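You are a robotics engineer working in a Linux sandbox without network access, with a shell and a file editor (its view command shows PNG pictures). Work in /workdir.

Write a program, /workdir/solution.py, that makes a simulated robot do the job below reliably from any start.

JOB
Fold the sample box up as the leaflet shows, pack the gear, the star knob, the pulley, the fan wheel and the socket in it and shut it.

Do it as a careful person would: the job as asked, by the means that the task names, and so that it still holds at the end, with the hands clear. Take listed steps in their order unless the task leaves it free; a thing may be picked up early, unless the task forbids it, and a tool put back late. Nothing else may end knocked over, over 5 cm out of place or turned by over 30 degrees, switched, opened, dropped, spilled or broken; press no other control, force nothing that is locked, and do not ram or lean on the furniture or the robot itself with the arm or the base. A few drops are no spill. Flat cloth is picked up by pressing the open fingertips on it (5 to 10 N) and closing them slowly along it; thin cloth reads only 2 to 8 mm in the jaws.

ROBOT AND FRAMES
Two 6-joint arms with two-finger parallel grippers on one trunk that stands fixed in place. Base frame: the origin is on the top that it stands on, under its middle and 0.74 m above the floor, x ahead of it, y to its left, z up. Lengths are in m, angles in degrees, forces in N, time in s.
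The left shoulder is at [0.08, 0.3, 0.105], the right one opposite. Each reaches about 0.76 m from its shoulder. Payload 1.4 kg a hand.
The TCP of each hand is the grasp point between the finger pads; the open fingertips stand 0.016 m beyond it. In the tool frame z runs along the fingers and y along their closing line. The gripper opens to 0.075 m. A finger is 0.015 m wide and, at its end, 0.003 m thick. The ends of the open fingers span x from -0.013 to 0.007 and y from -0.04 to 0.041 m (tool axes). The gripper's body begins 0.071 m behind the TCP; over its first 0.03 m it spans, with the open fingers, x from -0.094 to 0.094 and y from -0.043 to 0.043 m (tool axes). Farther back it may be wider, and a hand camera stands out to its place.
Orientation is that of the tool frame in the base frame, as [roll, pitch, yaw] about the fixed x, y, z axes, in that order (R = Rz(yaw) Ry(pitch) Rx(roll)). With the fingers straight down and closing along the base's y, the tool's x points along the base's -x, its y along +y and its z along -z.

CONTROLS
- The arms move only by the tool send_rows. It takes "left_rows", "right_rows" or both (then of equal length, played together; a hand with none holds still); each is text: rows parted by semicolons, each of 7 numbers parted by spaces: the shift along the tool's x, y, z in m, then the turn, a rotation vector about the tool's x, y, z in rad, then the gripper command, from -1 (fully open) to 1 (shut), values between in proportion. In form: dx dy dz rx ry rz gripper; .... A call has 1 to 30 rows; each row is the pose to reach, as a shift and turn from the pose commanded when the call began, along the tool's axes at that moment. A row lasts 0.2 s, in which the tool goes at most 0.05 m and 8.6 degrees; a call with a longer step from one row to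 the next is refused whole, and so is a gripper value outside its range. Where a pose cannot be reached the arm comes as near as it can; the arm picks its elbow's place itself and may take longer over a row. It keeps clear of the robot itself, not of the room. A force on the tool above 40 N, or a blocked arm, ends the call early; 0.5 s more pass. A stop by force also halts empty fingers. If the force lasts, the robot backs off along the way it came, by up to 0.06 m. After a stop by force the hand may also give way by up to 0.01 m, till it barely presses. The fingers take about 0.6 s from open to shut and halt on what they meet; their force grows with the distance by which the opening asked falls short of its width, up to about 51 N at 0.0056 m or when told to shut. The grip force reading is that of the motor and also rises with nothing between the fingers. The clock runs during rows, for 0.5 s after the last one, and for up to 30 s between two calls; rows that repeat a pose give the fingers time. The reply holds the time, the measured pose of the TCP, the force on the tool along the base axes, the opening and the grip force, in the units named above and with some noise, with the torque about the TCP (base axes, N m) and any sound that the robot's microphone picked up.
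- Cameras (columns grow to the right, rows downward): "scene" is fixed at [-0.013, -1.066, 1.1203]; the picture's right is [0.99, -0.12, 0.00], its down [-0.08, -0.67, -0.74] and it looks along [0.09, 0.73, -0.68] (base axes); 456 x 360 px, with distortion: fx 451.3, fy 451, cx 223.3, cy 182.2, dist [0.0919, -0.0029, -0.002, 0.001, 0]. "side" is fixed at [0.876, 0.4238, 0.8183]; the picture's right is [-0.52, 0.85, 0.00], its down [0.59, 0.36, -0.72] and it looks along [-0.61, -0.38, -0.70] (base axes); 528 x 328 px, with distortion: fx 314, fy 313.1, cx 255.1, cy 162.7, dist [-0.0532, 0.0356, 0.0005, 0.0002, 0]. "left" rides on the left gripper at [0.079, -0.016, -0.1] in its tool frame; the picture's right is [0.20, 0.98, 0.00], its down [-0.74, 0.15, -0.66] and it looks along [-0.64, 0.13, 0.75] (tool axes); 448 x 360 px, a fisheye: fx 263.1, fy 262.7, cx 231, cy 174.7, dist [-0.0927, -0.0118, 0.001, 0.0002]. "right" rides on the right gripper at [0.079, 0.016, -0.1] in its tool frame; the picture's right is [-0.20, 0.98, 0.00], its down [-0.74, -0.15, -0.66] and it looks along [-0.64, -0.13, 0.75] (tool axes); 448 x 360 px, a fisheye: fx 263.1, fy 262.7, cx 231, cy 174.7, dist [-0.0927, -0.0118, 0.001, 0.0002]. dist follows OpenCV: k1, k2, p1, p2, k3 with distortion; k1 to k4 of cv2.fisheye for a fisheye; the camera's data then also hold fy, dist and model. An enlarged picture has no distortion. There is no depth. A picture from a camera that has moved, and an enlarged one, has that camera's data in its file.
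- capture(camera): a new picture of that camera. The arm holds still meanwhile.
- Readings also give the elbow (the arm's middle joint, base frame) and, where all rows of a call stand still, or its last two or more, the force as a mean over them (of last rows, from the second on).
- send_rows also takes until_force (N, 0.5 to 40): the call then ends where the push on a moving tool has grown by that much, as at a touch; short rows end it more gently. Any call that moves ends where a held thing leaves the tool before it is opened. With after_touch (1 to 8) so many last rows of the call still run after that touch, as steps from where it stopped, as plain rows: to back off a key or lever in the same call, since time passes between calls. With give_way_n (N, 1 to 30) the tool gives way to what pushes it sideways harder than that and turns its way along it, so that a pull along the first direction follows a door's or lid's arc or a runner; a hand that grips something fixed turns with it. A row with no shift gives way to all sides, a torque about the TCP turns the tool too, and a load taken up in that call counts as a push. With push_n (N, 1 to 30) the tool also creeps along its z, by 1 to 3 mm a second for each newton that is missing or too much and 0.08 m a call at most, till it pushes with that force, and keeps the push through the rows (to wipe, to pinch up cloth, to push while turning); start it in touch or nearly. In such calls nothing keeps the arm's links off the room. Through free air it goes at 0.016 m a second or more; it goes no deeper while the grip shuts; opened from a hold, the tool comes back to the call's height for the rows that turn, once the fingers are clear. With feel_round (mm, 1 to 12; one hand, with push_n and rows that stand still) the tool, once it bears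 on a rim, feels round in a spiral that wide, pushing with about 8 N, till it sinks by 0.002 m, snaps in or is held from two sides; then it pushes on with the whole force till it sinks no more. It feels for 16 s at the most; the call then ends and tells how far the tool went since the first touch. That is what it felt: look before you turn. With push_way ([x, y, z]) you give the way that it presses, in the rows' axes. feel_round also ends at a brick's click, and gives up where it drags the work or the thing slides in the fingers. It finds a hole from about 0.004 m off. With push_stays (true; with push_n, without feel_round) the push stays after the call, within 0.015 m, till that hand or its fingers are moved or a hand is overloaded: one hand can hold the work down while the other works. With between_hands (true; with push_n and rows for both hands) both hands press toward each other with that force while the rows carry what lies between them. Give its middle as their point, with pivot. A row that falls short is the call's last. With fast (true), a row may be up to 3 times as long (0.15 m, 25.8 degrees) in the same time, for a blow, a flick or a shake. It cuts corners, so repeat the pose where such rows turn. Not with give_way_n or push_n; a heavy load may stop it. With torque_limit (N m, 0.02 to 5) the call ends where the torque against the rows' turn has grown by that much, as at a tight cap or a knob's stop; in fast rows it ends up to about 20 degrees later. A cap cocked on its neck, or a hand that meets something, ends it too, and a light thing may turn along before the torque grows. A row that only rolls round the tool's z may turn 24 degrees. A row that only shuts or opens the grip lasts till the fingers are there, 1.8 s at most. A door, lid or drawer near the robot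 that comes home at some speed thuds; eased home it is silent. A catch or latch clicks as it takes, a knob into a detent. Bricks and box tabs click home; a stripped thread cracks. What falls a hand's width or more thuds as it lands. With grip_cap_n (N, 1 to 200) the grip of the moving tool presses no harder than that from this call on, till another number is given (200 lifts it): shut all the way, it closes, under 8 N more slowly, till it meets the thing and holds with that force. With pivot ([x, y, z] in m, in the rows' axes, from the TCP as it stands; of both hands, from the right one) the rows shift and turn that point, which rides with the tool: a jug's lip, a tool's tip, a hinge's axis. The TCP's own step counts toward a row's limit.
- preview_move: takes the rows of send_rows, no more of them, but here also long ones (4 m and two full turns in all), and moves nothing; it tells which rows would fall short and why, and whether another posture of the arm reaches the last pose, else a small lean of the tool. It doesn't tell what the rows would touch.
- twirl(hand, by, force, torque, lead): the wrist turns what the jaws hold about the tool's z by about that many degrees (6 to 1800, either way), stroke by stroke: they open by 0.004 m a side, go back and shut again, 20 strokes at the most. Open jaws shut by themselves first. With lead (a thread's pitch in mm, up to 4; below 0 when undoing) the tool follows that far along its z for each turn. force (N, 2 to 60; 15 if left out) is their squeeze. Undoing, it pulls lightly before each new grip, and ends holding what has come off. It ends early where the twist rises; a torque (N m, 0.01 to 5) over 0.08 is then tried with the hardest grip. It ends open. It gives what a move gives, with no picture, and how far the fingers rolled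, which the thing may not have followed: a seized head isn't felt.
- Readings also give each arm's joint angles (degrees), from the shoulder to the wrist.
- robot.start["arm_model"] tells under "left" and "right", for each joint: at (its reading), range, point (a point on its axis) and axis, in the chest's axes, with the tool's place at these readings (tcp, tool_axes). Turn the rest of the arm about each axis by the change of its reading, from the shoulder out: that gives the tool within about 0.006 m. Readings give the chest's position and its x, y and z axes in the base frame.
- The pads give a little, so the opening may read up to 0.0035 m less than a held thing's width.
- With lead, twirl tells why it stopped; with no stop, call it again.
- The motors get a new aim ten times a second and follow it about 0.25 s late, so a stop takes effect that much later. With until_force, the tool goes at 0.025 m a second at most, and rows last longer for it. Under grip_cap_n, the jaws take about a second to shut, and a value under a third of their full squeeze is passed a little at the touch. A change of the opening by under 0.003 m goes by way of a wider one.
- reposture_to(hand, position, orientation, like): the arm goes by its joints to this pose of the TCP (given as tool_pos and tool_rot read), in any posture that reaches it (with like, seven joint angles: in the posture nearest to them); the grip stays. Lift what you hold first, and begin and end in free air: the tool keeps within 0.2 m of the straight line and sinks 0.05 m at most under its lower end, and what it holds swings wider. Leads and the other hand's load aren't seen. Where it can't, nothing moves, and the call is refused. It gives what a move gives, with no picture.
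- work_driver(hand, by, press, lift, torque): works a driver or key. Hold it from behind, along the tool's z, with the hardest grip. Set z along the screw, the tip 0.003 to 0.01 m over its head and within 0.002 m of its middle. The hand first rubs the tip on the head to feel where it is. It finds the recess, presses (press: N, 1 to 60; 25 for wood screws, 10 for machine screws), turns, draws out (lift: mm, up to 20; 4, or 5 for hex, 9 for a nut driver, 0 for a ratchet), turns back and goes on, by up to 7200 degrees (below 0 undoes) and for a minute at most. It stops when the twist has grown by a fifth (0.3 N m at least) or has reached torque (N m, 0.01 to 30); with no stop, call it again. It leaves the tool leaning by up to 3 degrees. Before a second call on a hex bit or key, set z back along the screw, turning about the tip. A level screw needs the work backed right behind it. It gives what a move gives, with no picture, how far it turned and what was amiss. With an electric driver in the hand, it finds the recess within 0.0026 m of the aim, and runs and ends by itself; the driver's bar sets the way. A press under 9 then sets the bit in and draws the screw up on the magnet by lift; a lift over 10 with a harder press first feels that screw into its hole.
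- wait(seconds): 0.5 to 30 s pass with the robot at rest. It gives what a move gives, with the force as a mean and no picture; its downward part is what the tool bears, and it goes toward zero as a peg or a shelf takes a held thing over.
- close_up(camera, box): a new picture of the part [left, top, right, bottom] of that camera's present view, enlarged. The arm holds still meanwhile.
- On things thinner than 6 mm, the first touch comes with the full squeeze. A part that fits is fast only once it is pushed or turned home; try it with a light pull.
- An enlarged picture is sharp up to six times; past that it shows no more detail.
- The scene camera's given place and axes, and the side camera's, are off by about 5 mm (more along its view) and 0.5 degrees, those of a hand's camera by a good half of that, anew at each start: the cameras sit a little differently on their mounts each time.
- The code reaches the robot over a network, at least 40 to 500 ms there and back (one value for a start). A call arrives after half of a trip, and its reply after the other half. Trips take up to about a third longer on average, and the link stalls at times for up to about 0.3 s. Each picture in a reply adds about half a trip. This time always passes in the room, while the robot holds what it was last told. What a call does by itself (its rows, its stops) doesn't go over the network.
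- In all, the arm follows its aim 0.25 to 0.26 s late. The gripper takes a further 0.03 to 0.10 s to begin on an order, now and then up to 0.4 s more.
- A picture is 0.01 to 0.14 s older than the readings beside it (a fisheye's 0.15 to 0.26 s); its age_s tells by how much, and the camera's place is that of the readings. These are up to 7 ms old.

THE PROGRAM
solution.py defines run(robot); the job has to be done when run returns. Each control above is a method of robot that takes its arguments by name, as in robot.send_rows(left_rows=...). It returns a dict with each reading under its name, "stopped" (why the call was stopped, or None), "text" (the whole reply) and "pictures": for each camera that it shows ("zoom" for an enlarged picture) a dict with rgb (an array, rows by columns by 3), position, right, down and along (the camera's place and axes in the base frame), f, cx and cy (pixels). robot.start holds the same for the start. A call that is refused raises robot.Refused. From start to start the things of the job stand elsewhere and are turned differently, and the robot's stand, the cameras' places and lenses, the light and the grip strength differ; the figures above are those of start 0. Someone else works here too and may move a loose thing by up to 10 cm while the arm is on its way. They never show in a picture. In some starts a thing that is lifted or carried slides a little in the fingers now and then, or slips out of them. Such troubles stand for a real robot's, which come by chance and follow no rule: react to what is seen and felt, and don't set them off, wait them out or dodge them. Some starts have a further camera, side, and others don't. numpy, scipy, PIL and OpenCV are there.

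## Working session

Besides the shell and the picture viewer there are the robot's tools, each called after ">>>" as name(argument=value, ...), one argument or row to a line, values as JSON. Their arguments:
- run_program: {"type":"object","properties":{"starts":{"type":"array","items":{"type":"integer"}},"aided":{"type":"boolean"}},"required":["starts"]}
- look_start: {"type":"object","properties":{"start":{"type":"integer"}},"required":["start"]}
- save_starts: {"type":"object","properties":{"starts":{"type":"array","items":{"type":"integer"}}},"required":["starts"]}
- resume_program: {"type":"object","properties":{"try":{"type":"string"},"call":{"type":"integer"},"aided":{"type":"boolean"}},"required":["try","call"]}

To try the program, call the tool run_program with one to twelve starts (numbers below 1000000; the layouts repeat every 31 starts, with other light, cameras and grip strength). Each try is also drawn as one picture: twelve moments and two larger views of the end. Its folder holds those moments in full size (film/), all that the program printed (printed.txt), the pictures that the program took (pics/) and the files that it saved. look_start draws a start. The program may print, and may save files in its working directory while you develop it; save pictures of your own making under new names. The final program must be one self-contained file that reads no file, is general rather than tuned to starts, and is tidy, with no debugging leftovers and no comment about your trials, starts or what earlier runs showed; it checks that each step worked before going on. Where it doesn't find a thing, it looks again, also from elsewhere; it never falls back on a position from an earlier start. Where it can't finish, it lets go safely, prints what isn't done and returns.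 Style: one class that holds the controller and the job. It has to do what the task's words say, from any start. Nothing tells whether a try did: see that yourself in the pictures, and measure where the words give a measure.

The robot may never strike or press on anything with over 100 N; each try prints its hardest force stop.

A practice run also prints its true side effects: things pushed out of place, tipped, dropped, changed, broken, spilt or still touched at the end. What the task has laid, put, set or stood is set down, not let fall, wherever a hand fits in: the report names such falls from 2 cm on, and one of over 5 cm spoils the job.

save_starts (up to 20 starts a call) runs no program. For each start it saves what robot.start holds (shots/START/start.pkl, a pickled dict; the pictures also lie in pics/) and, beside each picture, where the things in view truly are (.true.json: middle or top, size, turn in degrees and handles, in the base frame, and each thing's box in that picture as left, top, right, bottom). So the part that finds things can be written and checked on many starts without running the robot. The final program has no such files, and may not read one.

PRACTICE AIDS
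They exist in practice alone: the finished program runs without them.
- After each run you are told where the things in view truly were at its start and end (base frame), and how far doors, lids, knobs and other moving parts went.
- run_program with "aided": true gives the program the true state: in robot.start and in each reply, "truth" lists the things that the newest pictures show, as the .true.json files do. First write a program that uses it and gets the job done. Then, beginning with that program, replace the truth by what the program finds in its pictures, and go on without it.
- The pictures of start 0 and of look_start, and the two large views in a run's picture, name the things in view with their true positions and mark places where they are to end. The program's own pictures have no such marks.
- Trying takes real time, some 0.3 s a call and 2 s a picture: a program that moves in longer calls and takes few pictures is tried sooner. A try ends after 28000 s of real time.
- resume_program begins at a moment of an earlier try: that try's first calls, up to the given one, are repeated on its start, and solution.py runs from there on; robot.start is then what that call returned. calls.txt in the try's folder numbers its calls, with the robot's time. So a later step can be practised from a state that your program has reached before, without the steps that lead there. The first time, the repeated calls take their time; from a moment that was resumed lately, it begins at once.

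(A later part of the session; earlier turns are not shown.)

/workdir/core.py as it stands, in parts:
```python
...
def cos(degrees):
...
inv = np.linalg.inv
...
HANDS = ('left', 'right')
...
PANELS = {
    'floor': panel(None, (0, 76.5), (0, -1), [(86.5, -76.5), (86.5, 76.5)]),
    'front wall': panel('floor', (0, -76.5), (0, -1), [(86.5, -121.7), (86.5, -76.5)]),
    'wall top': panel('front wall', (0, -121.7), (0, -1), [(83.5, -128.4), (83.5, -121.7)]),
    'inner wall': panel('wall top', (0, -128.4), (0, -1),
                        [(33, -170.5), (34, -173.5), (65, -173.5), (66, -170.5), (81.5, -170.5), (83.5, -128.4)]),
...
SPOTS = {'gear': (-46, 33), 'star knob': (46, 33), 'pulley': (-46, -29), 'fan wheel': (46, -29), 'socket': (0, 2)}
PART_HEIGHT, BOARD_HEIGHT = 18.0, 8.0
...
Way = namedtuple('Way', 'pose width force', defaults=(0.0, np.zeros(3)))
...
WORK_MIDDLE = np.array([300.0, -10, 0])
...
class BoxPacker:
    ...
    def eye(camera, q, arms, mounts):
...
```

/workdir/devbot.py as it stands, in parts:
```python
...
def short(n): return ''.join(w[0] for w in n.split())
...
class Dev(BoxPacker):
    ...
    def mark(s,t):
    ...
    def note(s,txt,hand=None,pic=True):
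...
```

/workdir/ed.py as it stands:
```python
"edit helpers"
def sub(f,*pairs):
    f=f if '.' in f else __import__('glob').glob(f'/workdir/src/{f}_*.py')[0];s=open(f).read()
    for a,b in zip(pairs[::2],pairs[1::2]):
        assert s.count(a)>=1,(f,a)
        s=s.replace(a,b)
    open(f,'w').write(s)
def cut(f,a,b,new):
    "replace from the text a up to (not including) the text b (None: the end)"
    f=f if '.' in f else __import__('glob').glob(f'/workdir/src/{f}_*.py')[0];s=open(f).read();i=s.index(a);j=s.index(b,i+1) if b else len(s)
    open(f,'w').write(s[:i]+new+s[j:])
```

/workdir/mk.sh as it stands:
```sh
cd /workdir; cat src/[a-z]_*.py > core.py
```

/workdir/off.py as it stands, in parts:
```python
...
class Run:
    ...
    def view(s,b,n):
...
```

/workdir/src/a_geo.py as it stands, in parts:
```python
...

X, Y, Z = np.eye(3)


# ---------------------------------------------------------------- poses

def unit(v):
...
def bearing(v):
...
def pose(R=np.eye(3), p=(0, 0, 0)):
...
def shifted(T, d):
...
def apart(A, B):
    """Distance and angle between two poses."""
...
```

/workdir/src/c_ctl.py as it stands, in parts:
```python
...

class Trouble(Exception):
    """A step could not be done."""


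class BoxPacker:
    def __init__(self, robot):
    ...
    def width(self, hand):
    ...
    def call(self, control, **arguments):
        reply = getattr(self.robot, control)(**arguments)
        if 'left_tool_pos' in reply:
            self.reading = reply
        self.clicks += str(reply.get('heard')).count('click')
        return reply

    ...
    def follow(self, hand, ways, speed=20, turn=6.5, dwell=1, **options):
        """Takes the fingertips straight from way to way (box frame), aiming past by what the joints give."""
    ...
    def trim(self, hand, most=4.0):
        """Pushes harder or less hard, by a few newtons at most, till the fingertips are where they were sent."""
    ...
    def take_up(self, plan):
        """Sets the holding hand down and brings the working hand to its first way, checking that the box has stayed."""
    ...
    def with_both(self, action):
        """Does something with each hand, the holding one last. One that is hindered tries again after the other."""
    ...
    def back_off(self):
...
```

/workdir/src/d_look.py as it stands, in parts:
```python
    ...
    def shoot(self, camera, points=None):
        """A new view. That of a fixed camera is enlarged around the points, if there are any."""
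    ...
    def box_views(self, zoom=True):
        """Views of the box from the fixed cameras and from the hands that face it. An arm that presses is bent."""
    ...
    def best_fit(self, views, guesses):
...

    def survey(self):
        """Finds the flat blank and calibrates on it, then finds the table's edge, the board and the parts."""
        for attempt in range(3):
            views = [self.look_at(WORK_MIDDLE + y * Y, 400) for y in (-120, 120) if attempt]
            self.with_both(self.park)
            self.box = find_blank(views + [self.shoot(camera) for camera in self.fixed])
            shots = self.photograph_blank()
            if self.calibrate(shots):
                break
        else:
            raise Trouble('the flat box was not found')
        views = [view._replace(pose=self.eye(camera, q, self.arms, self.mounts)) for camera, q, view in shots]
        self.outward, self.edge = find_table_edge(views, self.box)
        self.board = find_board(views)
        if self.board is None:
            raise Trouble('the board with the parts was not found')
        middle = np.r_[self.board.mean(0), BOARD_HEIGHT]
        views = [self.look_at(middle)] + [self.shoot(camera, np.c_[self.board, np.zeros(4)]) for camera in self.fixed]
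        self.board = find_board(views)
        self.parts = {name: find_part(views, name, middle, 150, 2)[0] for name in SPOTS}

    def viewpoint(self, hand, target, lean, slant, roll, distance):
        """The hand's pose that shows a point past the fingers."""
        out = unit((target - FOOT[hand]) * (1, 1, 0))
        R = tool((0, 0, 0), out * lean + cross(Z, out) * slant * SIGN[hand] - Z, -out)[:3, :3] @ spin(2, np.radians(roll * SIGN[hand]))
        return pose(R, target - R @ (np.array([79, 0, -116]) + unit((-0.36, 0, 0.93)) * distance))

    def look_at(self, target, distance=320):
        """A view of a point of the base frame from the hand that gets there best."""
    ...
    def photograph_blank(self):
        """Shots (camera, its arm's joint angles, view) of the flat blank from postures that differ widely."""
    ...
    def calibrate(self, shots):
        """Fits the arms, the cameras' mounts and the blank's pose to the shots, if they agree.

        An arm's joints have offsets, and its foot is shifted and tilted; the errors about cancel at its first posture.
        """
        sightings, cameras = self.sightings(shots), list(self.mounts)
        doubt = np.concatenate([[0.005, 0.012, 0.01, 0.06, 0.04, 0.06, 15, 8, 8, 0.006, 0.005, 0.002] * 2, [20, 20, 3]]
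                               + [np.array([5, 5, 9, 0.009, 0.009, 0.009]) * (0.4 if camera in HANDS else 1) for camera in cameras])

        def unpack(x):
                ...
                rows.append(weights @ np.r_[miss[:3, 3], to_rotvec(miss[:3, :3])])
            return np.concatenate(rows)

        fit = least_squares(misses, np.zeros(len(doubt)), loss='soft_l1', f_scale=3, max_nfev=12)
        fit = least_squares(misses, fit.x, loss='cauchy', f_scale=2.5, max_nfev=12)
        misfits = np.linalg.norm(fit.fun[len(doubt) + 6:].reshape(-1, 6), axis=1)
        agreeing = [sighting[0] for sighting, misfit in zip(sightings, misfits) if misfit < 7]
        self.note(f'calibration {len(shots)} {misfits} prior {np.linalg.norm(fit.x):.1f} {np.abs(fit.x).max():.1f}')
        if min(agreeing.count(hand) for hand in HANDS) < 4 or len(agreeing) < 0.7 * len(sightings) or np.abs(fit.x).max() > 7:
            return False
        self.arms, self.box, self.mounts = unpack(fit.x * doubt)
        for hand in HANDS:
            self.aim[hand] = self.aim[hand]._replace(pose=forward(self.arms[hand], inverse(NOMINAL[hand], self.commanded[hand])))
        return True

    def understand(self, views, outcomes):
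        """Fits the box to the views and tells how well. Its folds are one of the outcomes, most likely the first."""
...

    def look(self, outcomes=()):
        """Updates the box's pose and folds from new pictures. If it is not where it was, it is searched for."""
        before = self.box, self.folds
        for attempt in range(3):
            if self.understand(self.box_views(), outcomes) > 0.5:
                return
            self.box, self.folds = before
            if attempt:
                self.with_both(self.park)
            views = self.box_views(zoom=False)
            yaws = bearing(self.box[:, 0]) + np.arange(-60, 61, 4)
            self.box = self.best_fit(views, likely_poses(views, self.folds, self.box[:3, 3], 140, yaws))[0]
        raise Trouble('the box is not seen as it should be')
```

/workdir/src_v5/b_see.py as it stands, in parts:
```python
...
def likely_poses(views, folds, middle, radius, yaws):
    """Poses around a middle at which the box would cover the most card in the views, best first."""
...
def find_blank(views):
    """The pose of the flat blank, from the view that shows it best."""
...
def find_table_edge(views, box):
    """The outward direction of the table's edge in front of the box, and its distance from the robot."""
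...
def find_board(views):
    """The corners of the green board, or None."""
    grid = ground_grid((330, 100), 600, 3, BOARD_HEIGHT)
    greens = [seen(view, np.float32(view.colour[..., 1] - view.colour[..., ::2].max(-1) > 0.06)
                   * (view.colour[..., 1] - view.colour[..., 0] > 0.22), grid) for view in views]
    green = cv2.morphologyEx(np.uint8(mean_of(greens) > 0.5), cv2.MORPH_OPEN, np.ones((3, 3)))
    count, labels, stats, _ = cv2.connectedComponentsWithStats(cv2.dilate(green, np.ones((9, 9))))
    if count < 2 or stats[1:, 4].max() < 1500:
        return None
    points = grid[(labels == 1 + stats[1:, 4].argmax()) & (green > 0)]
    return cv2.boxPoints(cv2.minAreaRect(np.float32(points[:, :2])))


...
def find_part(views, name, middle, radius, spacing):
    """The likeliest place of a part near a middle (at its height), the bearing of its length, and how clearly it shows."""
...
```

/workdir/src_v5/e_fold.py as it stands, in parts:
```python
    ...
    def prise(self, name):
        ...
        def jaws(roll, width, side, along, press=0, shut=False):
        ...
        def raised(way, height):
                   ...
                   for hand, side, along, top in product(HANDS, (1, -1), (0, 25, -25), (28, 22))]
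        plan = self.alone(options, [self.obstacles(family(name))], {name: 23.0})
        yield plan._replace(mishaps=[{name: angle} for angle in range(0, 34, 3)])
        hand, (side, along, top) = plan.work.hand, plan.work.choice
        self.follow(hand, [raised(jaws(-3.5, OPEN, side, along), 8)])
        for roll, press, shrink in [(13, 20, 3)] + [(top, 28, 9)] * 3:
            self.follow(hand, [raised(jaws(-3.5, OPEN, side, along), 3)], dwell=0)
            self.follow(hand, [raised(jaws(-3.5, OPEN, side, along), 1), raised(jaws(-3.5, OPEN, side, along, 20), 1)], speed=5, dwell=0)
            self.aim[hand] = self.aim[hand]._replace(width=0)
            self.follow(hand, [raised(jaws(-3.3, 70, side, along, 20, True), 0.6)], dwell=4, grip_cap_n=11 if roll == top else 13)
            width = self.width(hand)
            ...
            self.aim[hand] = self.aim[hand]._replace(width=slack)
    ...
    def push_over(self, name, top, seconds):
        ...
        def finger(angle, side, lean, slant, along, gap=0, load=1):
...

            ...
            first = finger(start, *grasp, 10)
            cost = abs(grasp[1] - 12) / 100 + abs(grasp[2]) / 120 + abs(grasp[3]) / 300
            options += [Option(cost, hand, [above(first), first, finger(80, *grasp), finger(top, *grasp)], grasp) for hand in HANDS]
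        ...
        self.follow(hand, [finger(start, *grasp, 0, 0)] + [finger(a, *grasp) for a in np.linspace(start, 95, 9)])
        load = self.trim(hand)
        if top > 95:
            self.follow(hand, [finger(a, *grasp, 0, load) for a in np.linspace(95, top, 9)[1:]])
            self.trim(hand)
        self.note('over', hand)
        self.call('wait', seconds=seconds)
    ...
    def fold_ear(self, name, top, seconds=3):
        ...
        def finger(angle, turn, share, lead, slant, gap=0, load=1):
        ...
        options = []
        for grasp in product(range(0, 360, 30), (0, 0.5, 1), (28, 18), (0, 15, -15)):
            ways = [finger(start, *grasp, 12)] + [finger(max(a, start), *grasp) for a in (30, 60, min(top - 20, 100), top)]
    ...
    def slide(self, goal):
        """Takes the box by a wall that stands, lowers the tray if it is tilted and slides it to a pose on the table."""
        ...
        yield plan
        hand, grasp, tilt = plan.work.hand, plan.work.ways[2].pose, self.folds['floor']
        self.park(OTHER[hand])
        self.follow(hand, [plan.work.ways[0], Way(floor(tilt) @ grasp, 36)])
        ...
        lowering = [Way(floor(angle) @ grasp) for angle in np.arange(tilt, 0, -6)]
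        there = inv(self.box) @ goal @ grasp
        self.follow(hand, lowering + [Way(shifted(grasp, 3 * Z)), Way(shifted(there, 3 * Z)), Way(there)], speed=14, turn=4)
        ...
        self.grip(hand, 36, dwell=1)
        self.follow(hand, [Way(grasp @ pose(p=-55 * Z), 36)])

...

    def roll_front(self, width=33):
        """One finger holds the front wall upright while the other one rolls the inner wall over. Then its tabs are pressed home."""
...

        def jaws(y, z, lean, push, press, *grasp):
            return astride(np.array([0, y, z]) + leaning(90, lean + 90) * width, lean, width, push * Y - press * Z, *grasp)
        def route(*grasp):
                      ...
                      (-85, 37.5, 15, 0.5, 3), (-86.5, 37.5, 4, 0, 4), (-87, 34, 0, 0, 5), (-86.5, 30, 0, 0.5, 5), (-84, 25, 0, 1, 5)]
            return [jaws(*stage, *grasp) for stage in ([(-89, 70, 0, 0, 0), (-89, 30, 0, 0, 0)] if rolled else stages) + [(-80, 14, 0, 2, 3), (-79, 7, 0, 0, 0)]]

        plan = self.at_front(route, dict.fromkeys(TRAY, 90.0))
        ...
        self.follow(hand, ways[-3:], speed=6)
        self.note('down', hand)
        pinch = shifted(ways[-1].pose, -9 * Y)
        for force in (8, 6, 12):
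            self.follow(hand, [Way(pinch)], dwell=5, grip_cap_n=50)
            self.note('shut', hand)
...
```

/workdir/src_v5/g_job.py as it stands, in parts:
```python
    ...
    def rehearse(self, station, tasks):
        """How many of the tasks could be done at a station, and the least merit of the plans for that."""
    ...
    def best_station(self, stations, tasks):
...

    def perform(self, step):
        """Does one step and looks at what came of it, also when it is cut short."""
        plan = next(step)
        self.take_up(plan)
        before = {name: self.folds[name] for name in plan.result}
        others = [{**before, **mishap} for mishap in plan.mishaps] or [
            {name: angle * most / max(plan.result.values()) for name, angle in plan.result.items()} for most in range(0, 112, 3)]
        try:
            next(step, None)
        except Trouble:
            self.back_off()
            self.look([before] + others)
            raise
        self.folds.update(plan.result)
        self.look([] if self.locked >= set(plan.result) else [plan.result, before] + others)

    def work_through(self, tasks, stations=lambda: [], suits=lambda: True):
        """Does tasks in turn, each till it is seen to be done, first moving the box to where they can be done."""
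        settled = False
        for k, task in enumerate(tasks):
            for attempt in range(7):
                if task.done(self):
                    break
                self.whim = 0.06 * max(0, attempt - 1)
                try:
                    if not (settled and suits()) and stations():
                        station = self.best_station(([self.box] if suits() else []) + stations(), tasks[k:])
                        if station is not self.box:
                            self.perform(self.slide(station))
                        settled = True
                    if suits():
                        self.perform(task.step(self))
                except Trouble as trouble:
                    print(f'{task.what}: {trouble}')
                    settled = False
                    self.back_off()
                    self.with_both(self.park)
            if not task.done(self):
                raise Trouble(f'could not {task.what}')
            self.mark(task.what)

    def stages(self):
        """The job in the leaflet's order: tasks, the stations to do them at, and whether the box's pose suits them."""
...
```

```bash
cd /workdir; grep -h -A6 "plan fw \|plan wt " runs/05[56]*/dev.txt | grep -B1 MARK | grep look | cut -c1-100 | head -50; cat > /tmp/e.py <<'E'
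from ed import *
sub('c','''class Trouble(Exception):
    """A step could not be done."""


''','')
sub('a',"X, Y, Z = np.eye(3)\n","X, Y, Z = np.eye(3)\n\n# Raised where a step cannot be done.\nTrouble = RuntimeError\n")
sub('b','"""The corners of the green board, or None."""','"""The corners of the green board."""',"< 1500:\n        return None","< 1500:\n        raise Trouble('the board with the parts was not found')")
cut('d',"    def survey(","    def viewpoint",'''    def persist(self, search):
        """Tries a search a few times; it is told whether to look from other places as well."""
        for attempt in range(4):
            try:
                return search(attempt > 0)
            except Trouble as trouble:
                if attempt == 3:
                    raise
                print(f'Looking again: {trouble}.')
                self.whim += 0.15
                self.back_off()
                self.with_both(self.park)

    def survey(self):
        """Finds the flat blank and calibrates on it, then finds the table's edge, the board and the parts."""
        views = self.persist(self.find_box)
        self.outward, self.edge = find_table_edge(views, self.box)
        close = self.persist(lambda widely: self.locate_board(self.look_around() if widely else views))
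        self.parts = {name: find_part(close, name, np.r_[self.board.mean(0), BOARD_HEIGHT], 150, 2)[0] for name in SPOTS}

    def look_around(self):
        return [self.look_at(WORK_MIDDLE + y * Y, 400) for y in (-150, 100, 350)] + [self.shoot(camera) for camera in self.fixed]

    def find_box(self, widely):
        """Finds the flat blank and calibrates on it. Gives the views that served for that."""
        self.with_both(self.park)
        self.box = find_blank(self.look_around() if widely else [self.shoot(camera) for camera in self.fixed])
        shots = self.photograph_blank()
        self.calibrate(shots)
        return [view._replace(pose=self.eye(camera, q, self.arms, self.mounts)) for camera, q, view in shots]

    def locate_board(self, views):
        """Finds the board in the views and then in closer ones, which it gives."""
        corners = np.c_[find_board(views), np.full(4, BOARD_HEIGHT)]
        close = [self.look_at(corners.mean(0))] + [self.shoot(camera, corners) for camera in self.fixed]
        self.board = find_board(close)
        return close

''')
sub('d',"""        if min(agreeing.count(hand) for hand in HANDS) < 4 or len(agreeing) < 0.7 * len(sightings) or np.abs(fit.x).max() > 7:
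            return False
        self.arms, self.box, self.mounts = unpack(fit.x * doubt)
""","""        fixed = [camera for camera in self.fixed if camera in agreeing]
        if not fixed or min(map(agreeing.count, HANDS)) < 4 or len(agreeing) < 0.7 * len(sightings) or np.abs(fit.x).max() > 7:
            raise Trouble('the pictures of the flat box do not agree')
        self.fixed, (self.arms, self.box, self.mounts) = fixed, unpack(fit.x * doubt)
""","self.commanded[hand])))\n        return True\n","self.commanded[hand])))\n",
"to the shots, if they agree.","to the shots.")
cut('d',"    def look(self",None,'''    def look(self, outcomes=()):
        """Updates the box's pose and folds from new pictures. If it is not where it was, it is searched for."""
        box, folds = self.box, self.folds
        if self.understand(self.box_views(), outcomes) > 0.5:
            return
        near, self.box, self.folds = self.box, box, folds
        views, yaws = self.box_views(zoom=False), bearing(box[:, 0]) + np.arange(-60, 61, 4)
        self.box = self.best_fit(views, likely_poses(views, folds, box[:3, 3], 140, yaws))[0]
        if self.understand(self.box_views(), outcomes) < (0.3 if apart(near, self.box)[0] < 4 else 0.5):
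            self.box, self.folds = box, folds
            raise Trouble('the box is not seen as it should be')

    def review(self, outcomes=()):
        """Like look, but if the box is not made out, the arms make room and a hand looks at it too."""
        def search(widely):
            if widely:
                self.look_at(self.box[:3, 3], 380)
            self.look(outcomes)

        self.persist(search)
''')
cut('g',"    def perform(","    def stages",'''    def perform(self, step):
        """Does one step and looks at what came of it, also when it is cut short."""
        plan = next(step)
        before, most = {name: self.folds[name] for name in plan.result}, max(plan.result.values(), default=0)
        others = [{**before, **mishap} for mishap in plan.mishaps] or [
            {name: angle * part / most for name, angle in plan.result.items()} for part in np.arange(0, most + 13, 3)]
        try:
            self.take_up(plan)
            next(step, None)
        except Trouble:
            self.back_off()
            self.review([before] + others)
            raise
        self.folds.update(plan.result)
        self.review([] if self.locked >= set(plan.result) else [plan.result, before] + others)

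    def work_through(self, tasks, stations=lambda: [], suits=lambda: True):
        """Does tasks in turn, each till it is seen to be done, first moving the box to where they can be done."""
        settled = False
        for k, task in enumerate(tasks):
            for attempt in range(8):
                if task.done(self):
                    break
                self.whim = 0.1 * attempt
                try:
                    if stations() and not (settled and suits() and self.rehearse(self.box, [task]) > (1, 0.3)):
                        station = self.best_station(([self.box] if suits() else []) + stations(), tasks[k:])
                        if station is not self.box:
                            self.perform(self.slide(station))
                        settled = True
                    if suits():
                        self.perform(task.step(self))
                except Trouble as trouble:
                    print(f'Trying again to {task.what}: {trouble}.')
                    settled = False
                    self.back_off()
                    self.with_both(self.park)
            if not task.done(self):
                raise Trouble(f'could not {task.what}')
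            self.mark(task.what)

''')
sub('e',"""            self.aim[hand] = self.aim[hand]._replace(width=0)
            self.follow(hand, [raised(jaws(-3.3, 70, side, along, 20, True), 0.6)],""","""            excess = np.clip(self.reading[f'{hand}_ft_force'][2] - 20, 0, 8)
            self.aim[hand] = self.aim[hand]._replace(width=0)
            self.follow(hand, [raised(jaws(-3.3, 70, side, along, 20 - excess, True), 0.6)],""",
"cost = abs(grasp[1] - 12) / 100 + abs(grasp[2]) / 120","cost = {12: 0, 24: 0.12, 2: 0.5}[grasp[1]] + abs(grasp[2]) / 120",
"""        load = self.trim(hand)
        if top > 95:
            self.follow(hand, [finger(a, *grasp, 0, load) for a in np.linspace(95, top, 9)[1:]])
            self.trim(hand)
""","""        load, angles = 1, np.linspace(95, top, 9)[1:]
        for stretch in np.split(angles, 2 if top > 120 else 1):
            load = np.clip(load * self.trim(hand), 1, 2)
            self.follow(hand, [finger(a, *grasp, 0, load) for a in stretch])
        self.trim(hand)
""",
"product(range(0, 360, 30), (0, 0.5, 1), (28, 18)","product(range(0, 360, 30), (0.5, 1) if 'front' in name else (0, 0.5, 1), (28, 18)",
"""        self.note('down', hand)
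""","""        self.note('down', hand)
        if self.width(hand) > width + 4:
            raise Trouble('the inner wall has not gone down')
""")
sub('e',"""        hand, grasp, tilt = plan.work.hand, plan.work.ways[2].pose, self.folds['floor']
""","""        hand, grasp, tilt, wall = plan.work.hand, plan.work.ways[2].pose, self.folds['floor'], plan.work.choice[0]
        straightened = shifted(grasp, -PANELS[wall].out * 33 * cos(self.folds[wall]))
""","there = inv(self.box) @ goal @ grasp","there = inv(self.box) @ goal @ straightened",
"self.follow(hand, [Way(grasp @ pose(p=-55 * Z), 36)])","self.follow(hand, [Way(straightened @ pose(p=-55 * Z), 36)])")
E
python3 -c "exec(open('/tmp/e.py').read())"; sh mk.sh; grep -h "down " runs/05[56]*/dev.txt | cut -c1-120
```

```text
211 look iw=1 wt=53 | err box [-1.0 0.8] 0.2 rs-3 ls+4 share 0.83 cpu 0.2
222 look fw=45 lfe=78 ls=80 | err box [-1.1 1.1] 0.2 rs-3 ls+4 share 0.73 cpu 0.3
200 look iw=2 wt=51 | err box [2.0 -1.0] -0.1  share 0.95 cpu 0.2
211 look fw=45 lfe=79 | err box [2.2 -0.8] -0.0  share 0.93 cpu 0.3
240 look iw=2 wt=50 | err box [1.2 -0.6] 0.1 ls+3 share 0.91 cpu 0.2
251 look fw=42 lfe=75 ls=77 | err box [1.5 -1.0] 0.2 wt+5 share 0.75 cpu 0.3
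211 look iw=1 wt=50 | err box [-0.4 -1.6] -0.2 ls+4 share 0.86 cpu 0.2
225 look fw=49 lfe=80 ls=79 | err box [-0.4 -1.1] -0.0 lfe-3 ls+4 share 0.88 cpu 0.2
194 look iw=2 wt=50 | err box [1.1 -0.4] -0.1  share 0.94 cpu 0.2
206 look fw=47 lfe=78 ls=79 | err box [1.1 -0.4] -0.2 lfe-4 share 0.87 cpu 0.3
196 look iw=2 wt=50 | err box [-0.7 -1.3] -0.4 lbe-3 share 0.90 cpu 0.2
210 look fw=50 lfe=80 | err box [-0.9 -0.6] -0.6 lbe-3 share 0.85 cpu 0.3
195 look iw=2 wt=51 | err box [1.1 -0.4] -0.0 lbe-4 ls+3 share 0.95 cpu 0.3
208 look fw=49 lfe=78 | err box [1.6 -0.5] 0.0 lbe-4 ls+3 share 0.95 cpu 0.3
208 look fw=1 iw=1 lfe=78 ls=82 wt=51 | err box [0.9 0.1] -0.2 ls+4 share 0.89 cpu 0.2
219 look fw=46 lfe=78 ls=79 | err box [0.6 0.6] -0.1 ls+4 share 0.83 cpu 0.3
192 look iw=1 wt=50 | err box [1.2 0.4] -0.2  share 0.92 cpu 0.2
205 look fw=49 lfe=78 | err box [1.4 -0.1] 0.0  share 0.91 cpu 0.3
206 look moved [-2.6 0.9] -0 iw=1 lfe=81 wt=53 | err box [2.4 -0.7] 0.0 lbe-3 ls+3 share 0.90 cpu 0.
217 look moved [-2.5 -0.3] 0 fw=46 lfe=81 | err box [2.8 -0.2] 0.0 lbe-3 lfe-4 ls+3 share 0.77 cpu 0
196 look iw=2 wt=51 | err box [0.5 0.8] -0.3 rs+3 share 0.90 cpu 0.2
208 look fw=48 lfe=79 | err box [0.3 0.5] -0.5 rs+3 share 0.87 cpu 0.3
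192 look iw=2 wt=50 | err box [1.1 -0.3] -0.3 lbe-3 share 0.92 cpu 0.3
206 look fw=49 lfe=79 ls=80 | err box [1.0 -0.8] -0.4 wt+3 lbe-3 lfe-3 share 0.80 cpu 0.3
231 look fw=1 iw=1 lfe=80 ls=82 wt=51 | err box [-0.9 0.6] 0.1 rs-4 ls+4 share 0.82 cpu 0.2
242 look fw=44 lfe=80 ls=80 | err box [-0.7 1.1] -0.0 wt+4 rs+5 ls+4 share 0.72 cpu 0.3
225 look iw=2 wt=50 | err box [1.2 -0.4] 0.1 ls+3 share 0.93 cpu 0.3
238 look fw=49 lfe=77 | err box [1.2 0.1] 0.1 ls+3 share 0.93 cpu 0.3
197 look iw=1 wt=50 | err box [1.9 -0.7] 0.1 ls+3 share 0.86 cpu 0.2
210 look fw=48 lfe=77 | err box [2.0 -1.2] 0.3 ls+3 share 0.82 cpu 0.2
194 look iw=2 wt=51 | err box [1.0 -0.4] -0.1  share 0.93 cpu 0.3
206 look fw=47 lfe=78 | err box [1.2 0.1] -0.1 lfe-3 share 0.87 cpu 0.3
238 look fw=1 iw=2 lfe=79 ls=81 wt=47 | err box [-0.3 0.0] -0.2 lbe-4 rs-3 share 0.83 cpu 0.3
249 look fw=43 lfe=79 rs=70 | err box [-0.7 -0.1] -0.3 wt+5 lbe-4 rbe-3 rs+7 share 0.63 cpu 0.2
195 look moved [-2.0 1.7] 0 fw=1 iw=1 lfe=78 ls=82 wt=50 | err box [2.0 -1.0] -0.2  share 0.95 cpu 0
208 look fw=48 lfe=78 ls=79 | err box [2.4 -0.7] -0.1  share 0.90 cpu 0.3
196 look iw=2 wt=53 | err box [1.9 0.7] 0.0 rs+3 share 0.89 cpu 0.2
207 look fw=47 lfe=81 | err box [2.3 1.1] 0.1 wt+3 lbe-3 rs+3 share 0.82 cpu 0.3
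207 look iw=1 wt=51 | err box [-0.4 -0.3] 0.1 rfe-4 share 0.85 cpu 0.2
221 look fw=50 ls=82 rfe=79 | err box [-1.2 0.0] 0.2 rfe-5 ls+3 share 0.90 cpu 0.3
191 look iw=2 wt=50 | err box [1.7 -0.7] -0.1  share 0.92 cpu 0.3
203 look fw=48 lfe=80 | err box [1.2 -0.8] -0.2  share 0.90 cpu 0.2
193 look iw=2 wt=50 | err box [1.0 -0.1] 0.1 rs+4 ls+3 share 0.92 cpu 0.3
207 look fw=49 lfe=78 ls=79 | err box [1.0 0.2] 0.0 rs+5 ls+3 share 0.84 cpu 0.2
244 down r at [0.5 -63 9.9] lag [-0.5 0.7 -1.4] F [3.0 -1.0 3.2] w 33.0 iw=49 lfe=89 rfe=90 wt=97
233 down r at [1.9 -63 9.9] lag [-1.9 0.4 -1.4] F [2.1 0.6 2.6] w 33.2 iw=48 rfe=89
273 down r at [0.9 -61 9.2] lag [-0.9 -2.0 -0.7] F [0.4 1.2 -0.6] w 41.3 fw=85 iw=46 wt=85
247 down r at [1.1 -61 10.3] lag [-1.1 -1.2 -1.7] F [2.0 -0.4 4.4] w 33.4 iw=47
227 down r at [1.3 -63 9.6] lag [-1.3 0.1 -1.0] F [0.9 0.2 4.3] w 33.2 iw=47 rfe=90
232 down r at [1.8 -62 11.4] lag [-1.8 -1.0 -2.9] F [-0.8 0.6 5.1] w 33.3 iw=46 ls=90 rfe=90
230 down r at [1.6 -62 10.9] lag [-1.6 -0.3 -2.4] F [-2.8 0.6 4.6] w 33.2 iw=47
241 down r at [1.4 -63 11.0] lag [-1.4 0.1 -2.5] F [0.5 -0.1 3.9] w 33.4 iw=47 rfe=90
227 down r at [-0.5 -62 9.9] lag [0.5 -0.3 -2.1] F [-1.3 0.5 3.4] w 32.9 iw=46 lfe=90 rfe=90
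240 down r at [1.6 -62 11.3] lag [-1.6 -0.4 -2.7] F [3.6 -0.6 2.9] w 33.6 moved [-3.1 0.2] -0 iw=47 rfe=90
230 down r at [1.3 -63 10.6] lag [-1.3 0.1 -2.1] F [-2.6 0.8 4.0] w 33.4 iw=47 rfe=90
228 down r at [0.7 -62 10.7] lag [-0.7 -0.4 -2.1] F [-1.1 0.1 3.8] w 33.6 iw=47
264 down r at [0.7 -62 9.0] lag [-0.7 -0.4 -0.4] F [-5.9 1.1 0.0] w 46.5 fw=82 iw=41 lfe=89 ls=88 wt=78
357 down r at [0.3 -65 9.9] lag [-0.3 2.7 -1.4] F [2.5 0.2 2.9] w 33.2 moved [1.0 -2.3] -0 iw=102
568 down r at [1.9 -67 11.9] lag [-1.9 4.5 -3.3] F [3.1 -2.1 3.8] w 32.9 moved [0.9 -4.7] -0 wt=39
260 down r at [1.2 -62 11.1] lag [-1.2 -0.7 -2.5] F [0.1 0.2 4.0] w 33.1 iw=47 rfe=90
231 down r at [1.2 -62 9.6] lag [-1.2 -0.8 -1.1] F [0.7 0.3 3.1] w 32.9 moved [-2.4 0.7] -0 fw=89 iw=50 rfe=89 wt=96
228 down r at [0.9 -62 11.5] lag [-0.9 -0.3 -3.0] F [0.9 0.2 4.7] w 33.5 iw=47 rfe=90
269 down r at [1.6 -62 11.6] lag [-1.6 -0.8 -3.0] F [0.1 -0.1 4.4] w 33.4 iw=46 lfe=89 ls=90
230 down r at [-0.8 -62 10.6] lag [0.8 -0.6 -2.8] F [-0.5 0.5 4.8] w 33.0 moved [-2.7 0.2] 0 iw=46
260 down r at [0.7 -63 9.5] lag [-0.7 0.6 -0.9] F [-5.7 -0.1 -0.8] w 34.8 iw=50
243 down l at [-1.1 -63 11.4] lag [1.1 0.2 -2.8] F [-5.1 -0.4 5.3] w 33.3 iw=47
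225 down r at [0.6 -61 11.6] lag [-0.6 -1.1 -3.0] F [-0.3 0.9 5.0] w 33.1 iw=46
229 down r at [0.4 -62 10.8] lag [-0.4 -0.6 -2.3] F [0.1 -0.1 4.1] w 33.0 iw=47 rfe=90
```

```bash
cd /workdir; grep -l "273 down" runs/055*/dev.txt; grep -h -B10 -A14 "273 down" runs/055*/dev.txt | cut -c1-140; echo; grep -h -B10 -A8 "264 down" runs/056_start0/dev.txt | cut -c1-140; echo;  grep -h -B10 -A3 "260 down r at .0.7" runs/056*/dev.txt | cut -c1-140; echo; grep -h -B10 -A3 "231 down" runs/056*/dev.txt | cut -c1-140; grep -h -B10 -A3 "228 down" runs/056*/dev.txt | cut -c1-140
```

```text
runs/055_start108/dev.txt
  plan ls rs lfe rfe fw wt iw m0.80: r (-1, 30, 0) | l stay [-0.3 51]
255 look rfe=73 | err box [1.8 -0.6] 0.4 wt-3 rfe-3 share 0.76 cpu 0.1
  holder l z -1.6 lean 29 F [-1.5 3.3 18.2]
259 upright r at [1.7 -71 51] lag [-1.7 -1.2 -0.2] F [-2.4 0.5 2.2] w 32.9 fw=83 lfe=98 rfe=99 wt=64
261 roll r at [2.0 -67 51] lag [-2.0 -3.2 -2.7] F [2.4 -3.0 3.7] w 32.9 fw=87 iw=4 lfe=104 rfe=105 rs=79 wt=68
263 roll r at [2.3 -64 47] lag [-2.3 -5.4 -3.4] F [-1.9 0.7 4.8] w 32.9 fw=91 iw=7 lfe=110 rfe=110 rs=85 wt=75
265 roll r at [2.3 -67 41] lag [-2.3 -3.4 -0.2] F [-2.1 0.3 4.1] w 32.9 lfe=92 rfe=92 rs=90 wt=96
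267 roll r at [2.2 -67 37] lag [-2.2 -3.6 -1.8] F [-2.0 0.8 7.7] w 32.9 iw=16 lfe=89 wt=98
269 roll r at [1.8 -65 34] lag [-1.8 -5.2 -2.2] F [0.6 -0.2 8.3] w 32.9 iw=22 rfe=90
271 roll r at [1.3 -61 27] lag [-1.3 -6.7 -0.8] F [-1.5 0.8 5.6] w 32.9 iw=28
273 down r at [0.9 -61 9.2] lag [-0.9 -2.0 -0.7] F [0.4 1.2 -0.6] w 41.3 fw=85 iw=46 wt=85
275 shut r at [1.2 -73 10.0] lag [-1.2 1.5 -1.4] F [-4.9 0.3 -1.2] w 8.8 fw=89 iw=108 rs=88 wt=72
277 eased r at [1.1 -73 10.1] lag [-1.1 1.8 -1.5] F [3.1 -0.6 0.0] w 9.2 
  >> 278 heard: click, click
279 dragged r at [-0.5 -73 2.7] lag [0.5 1.0 3.8] F [2.0 -1.1 14.0] w 9.3 iw=99 wt=81
284 press r at [-2.4 -72 46] lag [2.4 -0.2 3.7] F [0.5 0.2 22] w 0.0 iw=89 wt=90
288 look  | err box [1.4 -1.8] -0.1  share 0.85 cpu 0.1
== MARK 288 roll the inner wall home t=420 cpu=30
288 station [368 -77] 45 merit 0.00 
288 station [347 -99] 45 merit 0.26 
288 station [389 -56] 45 merit 0.00 
288 station [325 -120] 45 merit 0.00 
288 station [410 -35] 45 merit 0.44 
  plan  m1.00: r ('left side', 0, 1, 0) 
294 look ls=89 | err box [1.0 -1.3] -0.1  share 0.80 cpu 0.1

  plan ls rs lfe rfe fw wt iw m0.80: r (-1, 30, 0) | l stay [-0.3 51]
246 look rfe=71 | err box [-0.6 0.9] 0.1 wt+4 rfe-4 share 0.72 cpu 0.1
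  holder l z -1.8 lean 29 F [-3.1 2.4 18.5]
250 upright r at [0.5 -71 52] lag [-0.5 -0.6 -0.3] F [-1.4 0.3 2.2] w 33.1 fw=87 lfe=99 rfe=105 wt=62
252 roll r at [0.7 -67 50] lag [-0.7 -3.3 -2.0] F [1.2 -2.6 3.1] w 33.1 fw=92 iw=3 lfe=105 rfe=112 rs=79 wt=66
254 roll r at [0.4 -68 49] lag [-0.4 -2.0 -5.0] F [-1.8 -3.9 14.8] w 33.1 iw=12 rs=82
256 roll r at [1.2 -69 41] lag [-1.2 -1.1 -0.3] F [-1.7 0.5 4.4] w 33.1 lfe=95 rfe=90 rs=91 wt=96
258 roll r at [1.0 -70 37] lag [-1.0 -0.2 -1.3] F [-0.6 -0.1 9.5] w 32.8 iw=20 wt=99
260 roll r at [1.3 -67 32] lag [-1.3 -3.0 -0.5] F [0.0 0.1 7.6] w 33.1 iw=27 lfe=92
262 roll r at [0.8 -63 27] lag [-0.8 -4.3 -0.1] F [0.5 -0.1 6.6] w 33.0 iw=31
264 down r at [0.7 -62 9.0] lag [-0.7 -0.4 -0.4] F [-5.9 1.1 0.0] w 46.5 fw=82 iw=41 lfe=89 ls=88 wt=78
266 shut r at [0.7 -67 8.4] lag [-0.7 -4.6 0.1] F [-1.5 2.9 1.8] w 36.2 iw=124 rs=87 wt=0
268 eased r at [0.8 -67 8.4] lag [-0.8 -4.1 0.2] F [-2.6 3.0 0.1] w 38.0 iw=111 wt=14
270 dragged r at [-0.5 -67 2.4] lag [0.5 -5.0 4.2] F [-0.8 0.5 12.8] w 36.6 iw=105 rs=89 wt=28
275 shut r at [0.6 -71 7.5] lag [-0.6 -1.0 1.0] F [2.0 2.4 0.8] w 33.0 moved [0.5 -5.2] -0 fw=85 iw=131 wt=0
277 eased r at [0.2 -71 7.2] lag [-0.2 -0.7 1.3] F [0.3 0.8 -0.1] w 34.8 moved [0.1 -5.6] -0 iw=119 wt=13
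279 dragged r at [-0.8 -69 2.9] lag [0.8 -2.0 3.7] F [2.6 -1.4 9.5] w 34.9 moved [-0.0 -5.7] -0 
284 shut r at [-0.6 -71 6.7] lag [0.6 -0.3 1.8] F [4.5 1.1 0.6] w 32.7 moved [-0.2 -6.1] -0 iw=132 wt=0
286 eased r at [-0.7 -71 6.5] lag [0.7 -0.3 2.0] F [5.0 -0.0 0.7] w 33.5 moved [-0.2 -6.1] -0 iw=126 wt=6

238 look ls=85 | err box [1.7 0.7] -0.0 iw+4 share 0.82 cpu 0.1
243 look  | err box [2.0 1.5] 0.2  share 0.91 cpu 0.1
  holder l z -1.3 lean 29 F [-3.4 1.3 20]
246 upright r at [-1.4 -71 51] lag [1.4 -1.1 0.4] F [-1.5 1.1 -0.1] w 33.4 fw=86 lfe=92 rfe=97 wt=59
248 roll r at [-0.9 -68 48] lag [0.9 -2.8 -0.4] F [1.8 -2.3 2.3] w 32.8 fw=89 iw=10 lfe=97 rfe=103 rs=82 wt=66
250 roll r at [-0.4 -67 44] lag [0.4 -2.7 0.1] F [2.5 -2.5 4.5] w 32.8 iw=14 rs=88 wt=80
252 roll r at [-0.5 -69 40] lag [0.5 -1.5 0.6] F [-2.7 -0.7 5.1] w 32.8 lfe=90 rfe=94 rs=90 wt=93
254 roll r at [-0.5 -68 36] lag [0.5 -2.8 -0.1] F [-2.0 -0.7 5.9] w 32.8 iw=20 rfe=92 wt=97
256 roll r at [-0.4 -65 32] lag [0.4 -4.6 -0.3] F [1.5 0.5 6.9] w 33.0 iw=24 rfe=90
258 roll r at [-0.8 -63 26] lag [0.8 -4.4 1.0] F [-1.6 0.7 5.1] w 33.1 iw=31
260 down r at [0.7 -63 9.5] lag [-0.7 0.6 -0.9] F [-5.7 -0.1 -0.8] w 34.8 iw=50
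262 shut r at [0.8 -74 10.1] lag [-0.8 2.9 -1.5] F [3.7 -1.9 3.2] w 8.6 iw=107 rs=88 wt=73
264 eased r at [0.8 -75 10.1] lag [-0.8 3.1 -1.5] F [-0.7 -0.6 1.8] w 9.1 
  >> 265 heard: click, click

  plan ls rs lfe rfe fw wt iw m0.80: r (-1, 30, 0) | l stay [-0.9 51]
214 look rfe=82 | err box [2.1 -1.1] 0.3  share 0.84 cpu 0.1
  holder l z -1.6 lean 30 F [-3.2 1.2 17.3]
217 upright r at [0.4 -70 52] lag [-0.4 -2.2 -1.0] F [0.5 -0.2 2.1] w 33.3 fw=86 lfe=99 rfe=96 rs=79 wt=60
219 roll r at [0.5 -67 50] lag [-0.5 -3.5 -1.5] F [0.7 -2.2 2.3] w 33.3 fw=88 iw=4 lfe=104 rfe=101 rs=82 wt=68
221 roll r at [0.8 -65 46] lag [-0.8 -5.0 -2.5] F [-3.3 -0.6 6.9] w 33.3 fw=91 iw=7 lfe=107 rfe=106 rs=86 wt=77
223 roll r at [0.9 -66 43] lag [-0.9 -4.1 -2.2] F [-2.3 0.0 7.2] w 32.9 lfe=102 rfe=102 rs=91 wt=91
225 roll r at [0.9 -67 40] lag [-0.9 -4.0 -4.3] F [-3.8 0.5 14.0] w 32.9 iw=13 lfe=93 rfe=99 wt=93
227 roll r at [0.5 -66 37] lag [-0.5 -3.8 -5.9] F [-1.6 -1.3 19.0] w 32.9 iw=22
229 roll r at [0.6 -61 27] lag [-0.6 -6.7 -0.3] F [-1.0 -0.3 6.5] w 33.0 moved [-2.4 0.7] -0 iw=29 lfe=90 rfe=91 wt=98
231 down r at [1.2 -62 9.6] lag [-1.2 -0.8 -1.1] F [0.7 0.3 3.1] w 32.9 moved [-2.4 0.7] -0 fw=89 iw=50 rfe=89 wt=96
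233 shut r at [1.3 -72 10.0] lag [-1.3 0.3 -1.4] F [-2.7 -0.1 2.9] w 8.5 iw=107 rs=88 wt=72
235 eased r at [1.3 -72 9.9] lag [-1.3 0.4 -1.3] F [-3.4 -0.4 3.1] w 9.0 
  >> 236 heard: click, click
  plan ls rs lfe rfe fw wt iw m0.80: r (-1, 30, 0) | l stay [-0.3 48]
210 look rfe=82 | err box [1.1 0.2] -0.1 lfe-5 rfe-3 share 0.85 cpu 0.1
  holder l z -1.7 lean 29 F [-1.0 1.5 16.2]
214 upright r at [-0.3 -71 52] lag [0.3 -1.4 -0.7] F [1.8 -3.1 1.5] w 33.1 fw=85 lfe=96 rfe=98 wt=60
216 roll r at [-0.1 -68 49] lag [0.1 -3.0 -1.1] F [-0.7 -0.4 2.9] w 33.0 fw=88 iw=4 lfe=101 rfe=104 rs=81 wt=68
218 roll r at [0.1 -65 44] lag [-0.1 -4.2 0.3] F [-0.1 -1.6 4.6] w 33.0 fw=91 iw=7 rfe=106 rs=88 wt=83
220 roll r at [-0.0 -67 41] lag [0.0 -2.7 -0.3] F [-2.4 1.1 4.4] w 33.2 lfe=90 rfe=99 rs=91 wt=94
222 roll r at [0.1 -67 39] lag [-0.1 -3.4 -3.5] F [-3.0 -0.1 14.4] w 33.2 iw=14
224 roll r at [-0.1 -68 37] lag [0.1 -2.2 -5.1] F [-0.8 -1.4 17.1] w 32.6 iw=24 rfe=97 wt=92
226 roll r at [-0.2 -63 27] lag [0.2 -4.7 -0.0] F [-0.2 0.2 5.6] w 32.9 iw=30 rfe=91 wt=98
228 down r at [0.9 -62 11.5] lag [-0.9 -0.3 -3.0] F [0.9 0.2 4.7] w 33.5 iw=47 rfe=90
230 shut r at [1.4 -73 11.1] lag [-1.4 1.5 -2.5] F [0.0 -1.4 7.4] w 8.7 iw=109 rs=88 wt=71
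232 eased r at [1.4 -73 11.3] lag [-1.4 1.4 -2.7] F [-3.1 -0.1 3.5] w 9.2 
  >> 233 heard: click, click
```

```bash
cd /workdir; cat > /tmp/e.py <<'E'
from ed import *
sub('e',"    def roll_front(self, width=33):","    def roll_front(self):",
"        def jaws(y, z, lean, push, press, *grasp):","        def jaws(y, z, lean, push, press, *grasp, width=33):",
"""            return [jaws(*stage, *grasp) for stage in ([(-89, 70, 0, 0, 0), (-89, 30, 0, 0, 0)] if rolled else stages) + [(-80, 14, 0, 2, 3), (-79, 7, 0, 0, 0)]]
""","""            return ([jaws(*stage, *grasp) for stage in ([(-89, 70, 0, 0, 0), (-89, 30, 0, 0, 0)] if rolled else stages)]
                    + [jaws(-80, 15, 0, 1, 3, *grasp, width=29), jaws(-79, 7, 0, 0, 1, *grasp, width=24)])
""","self.width(hand) > width + 4","self.width(hand) > 36","pinch = shifted(ways[-1].pose, -9 * Y)","pinch = shifted(ways[-1].pose, -4.5 * Y)")
E
python3 -c "exec(open('/tmp/e.py').read())"; sh mk.sh; (timeout 550 python3 mock.py 23 30 > /tmp/m1.txt 2>&1 &  timeout 550 python3 mock.py 0 7 22 > /tmp/m2.txt 2>&1; wait); grep -v "station\|plan \|holder\|MARK" /tmp/m1.txt /tmp/m2.txt | cut -c1-200
```

```text
/tmp/m1.txt:START 23 [194 99] 73
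/tmp/m1.txt:DONE
/tmp/m1.txt:end t 796 calls 287 pics 220 cpu 68
/tmp/m1.txt:DONE after shut the lid
/tmp/m1.txt:START 30 [267 -172] 92
/tmp/m1.txt:DONE
/tmp/m1.txt:end t 839 calls 308 pics 238 cpu 67
/tmp/m1.txt:DONE after shut the lid
/tmp/m2.txt:START 0 [187 -5.8] 45
/tmp/m2.txt:DONE
/tmp/m2.txt:end t 781 calls 288 pics 220 cpu 29
/tmp/m2.txt:DONE after shut the lid
/tmp/m2.txt:START 7 [188 28] 40
/tmp/m2.txt:DONE
/tmp/m2.txt:end t 798 calls 295 pics 226 cpu 29
/tmp/m2.txt:DONE after shut the lid
/tmp/m2.txt:START 22 [248 58] 24
/tmp/m2.txt:DONE
/tmp/m2.txt:end t 791 calls 289 pics 220 cpu 30
/tmp/m2.txt:DONE after shut the lid
```

```bash
cd /workdir; cat > /tmp/e.py <<'E'
from ed import *
sub('c',"""        reply = getattr(self.robot, control)(**arguments)
""","""        try:
            reply = getattr(self.robot, control)(**arguments)
        except self.robot.Refused as refusal:
            raise Trouble(f'{control} was refused: {refusal}') from None
""")
E
python3 -c "exec(open('/tmp/e.py').read())"; sh mk.sh; cat solution.py; for d in runs/05[3-6]*; do ls $d/pics | grep -c 000_side; done | sort | uniq -c
```

```text
import sys;sys.path.insert(0,'/workdir')
from devbot import *
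def run(robot):
    b=Dev(robot);b.cheat=False;b.tmax=1400;b.go()
     42 2
```

>>> save_starts(
  starts=[900001,900102,900203,900304,900405,900506,900607,900708,900809,900910,511011,511112,511213,511314,511415,72516,72617,72718,3819,3920],
)

```text
shots/900001: start.pkl, pics/000_scene.true.json, pics/000_right.true.json, pics/000_left.true.json, pics/000_side.true.json
shots/900102: start.pkl, pics/000_scene.true.json, pics/000_right.true.json, pics/000_left.true.json, pics/000_side.true.json
shots/900203: start.pkl, pics/000_scene.true.json, pics/000_right.true.json, pics/000_left.true.json, pics/000_side.true.json
shots/900304: start.pkl, pics/000_scene.true.json, pics/000_right.true.json, pics/000_left.true.json, pics/000_side.true.json
shots/900405: start.pkl, pics/000_scene.true.json, pics/000_right.true.json, pics/000_left.true.json, pics/000_side.true.json
shots/900506: start.pkl, pics/000_scene.true.json, pics/000_right.true.json, pics/000_left.true.json, pics/000_side.true.json
shots/900607: start.pkl, pics/000_scene.true.json, pics/000_right.true.json, pics/000_left.true.json, pics/000_side.true.json
shots/900708: start.pkl, pics/000_scene.true.json, pics/000_right.true.json, pics/000_left.true.json, pics/000_side.true.json
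shots/900809: start.pkl, pics/000_scene.true.json, pics/000_right.true.json, pics/000_left.true.json, pics/000_side.true.json
shots/900910: start.pkl, pics/000_scene.true.json, pics/000_right.true.json, pics/000_left.true.json, pics/000_side.true.json
shots/511011: start.pkl, pics/000_scene.true.json, pics/000_right.true.json, pics/000_left.true.json, pics/000_side.true.json
shots/511112: start.pkl, pics/000_scene.true.json, pics/000_right.true.json, pics/000_left.true.json, pics/000_side.true.json
shots/511213: start.pkl, pics/000_scene.true.json, pics/000_right.true.json, pics/000_left.true.json, pics/000_side.true.json
shots/511314: start.pkl, pics/000_scene.true.json, pics/000_right.true.json, pics/000_left.true.json, pics/000_side.true.json
shots/511415: start.pkl, pics/000_scene.true.json, pics/000_right.true.json, pics/000_left.true.json, pics/000_side.true.json
shots/72516: start.pkl, pics/000_scene.true.json, pics/000_right.true.json, pics/000_left.true.json, pics/000_side.true.json
shots/72617: start.pkl, pics/000_scene.true.json, pics/000_right.true.json, pics/000_left.true.json, pics/000_side.true.json
shots/72718: start.pkl, pics/000_scene.true.json, pics/000_right.true.json, pics/000_left.true.json, pics/000_side.true.json
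shots/3819: start.pkl, pics/000_scene.true.json, pics/000_right.true.json, pics/000_left.true.json, pics/000_side.true.json
shots/3920: start.pkl, pics/000_scene.true.json, pics/000_right.true.json, pics/000_left.true.json, pics/000_side.true.json
```

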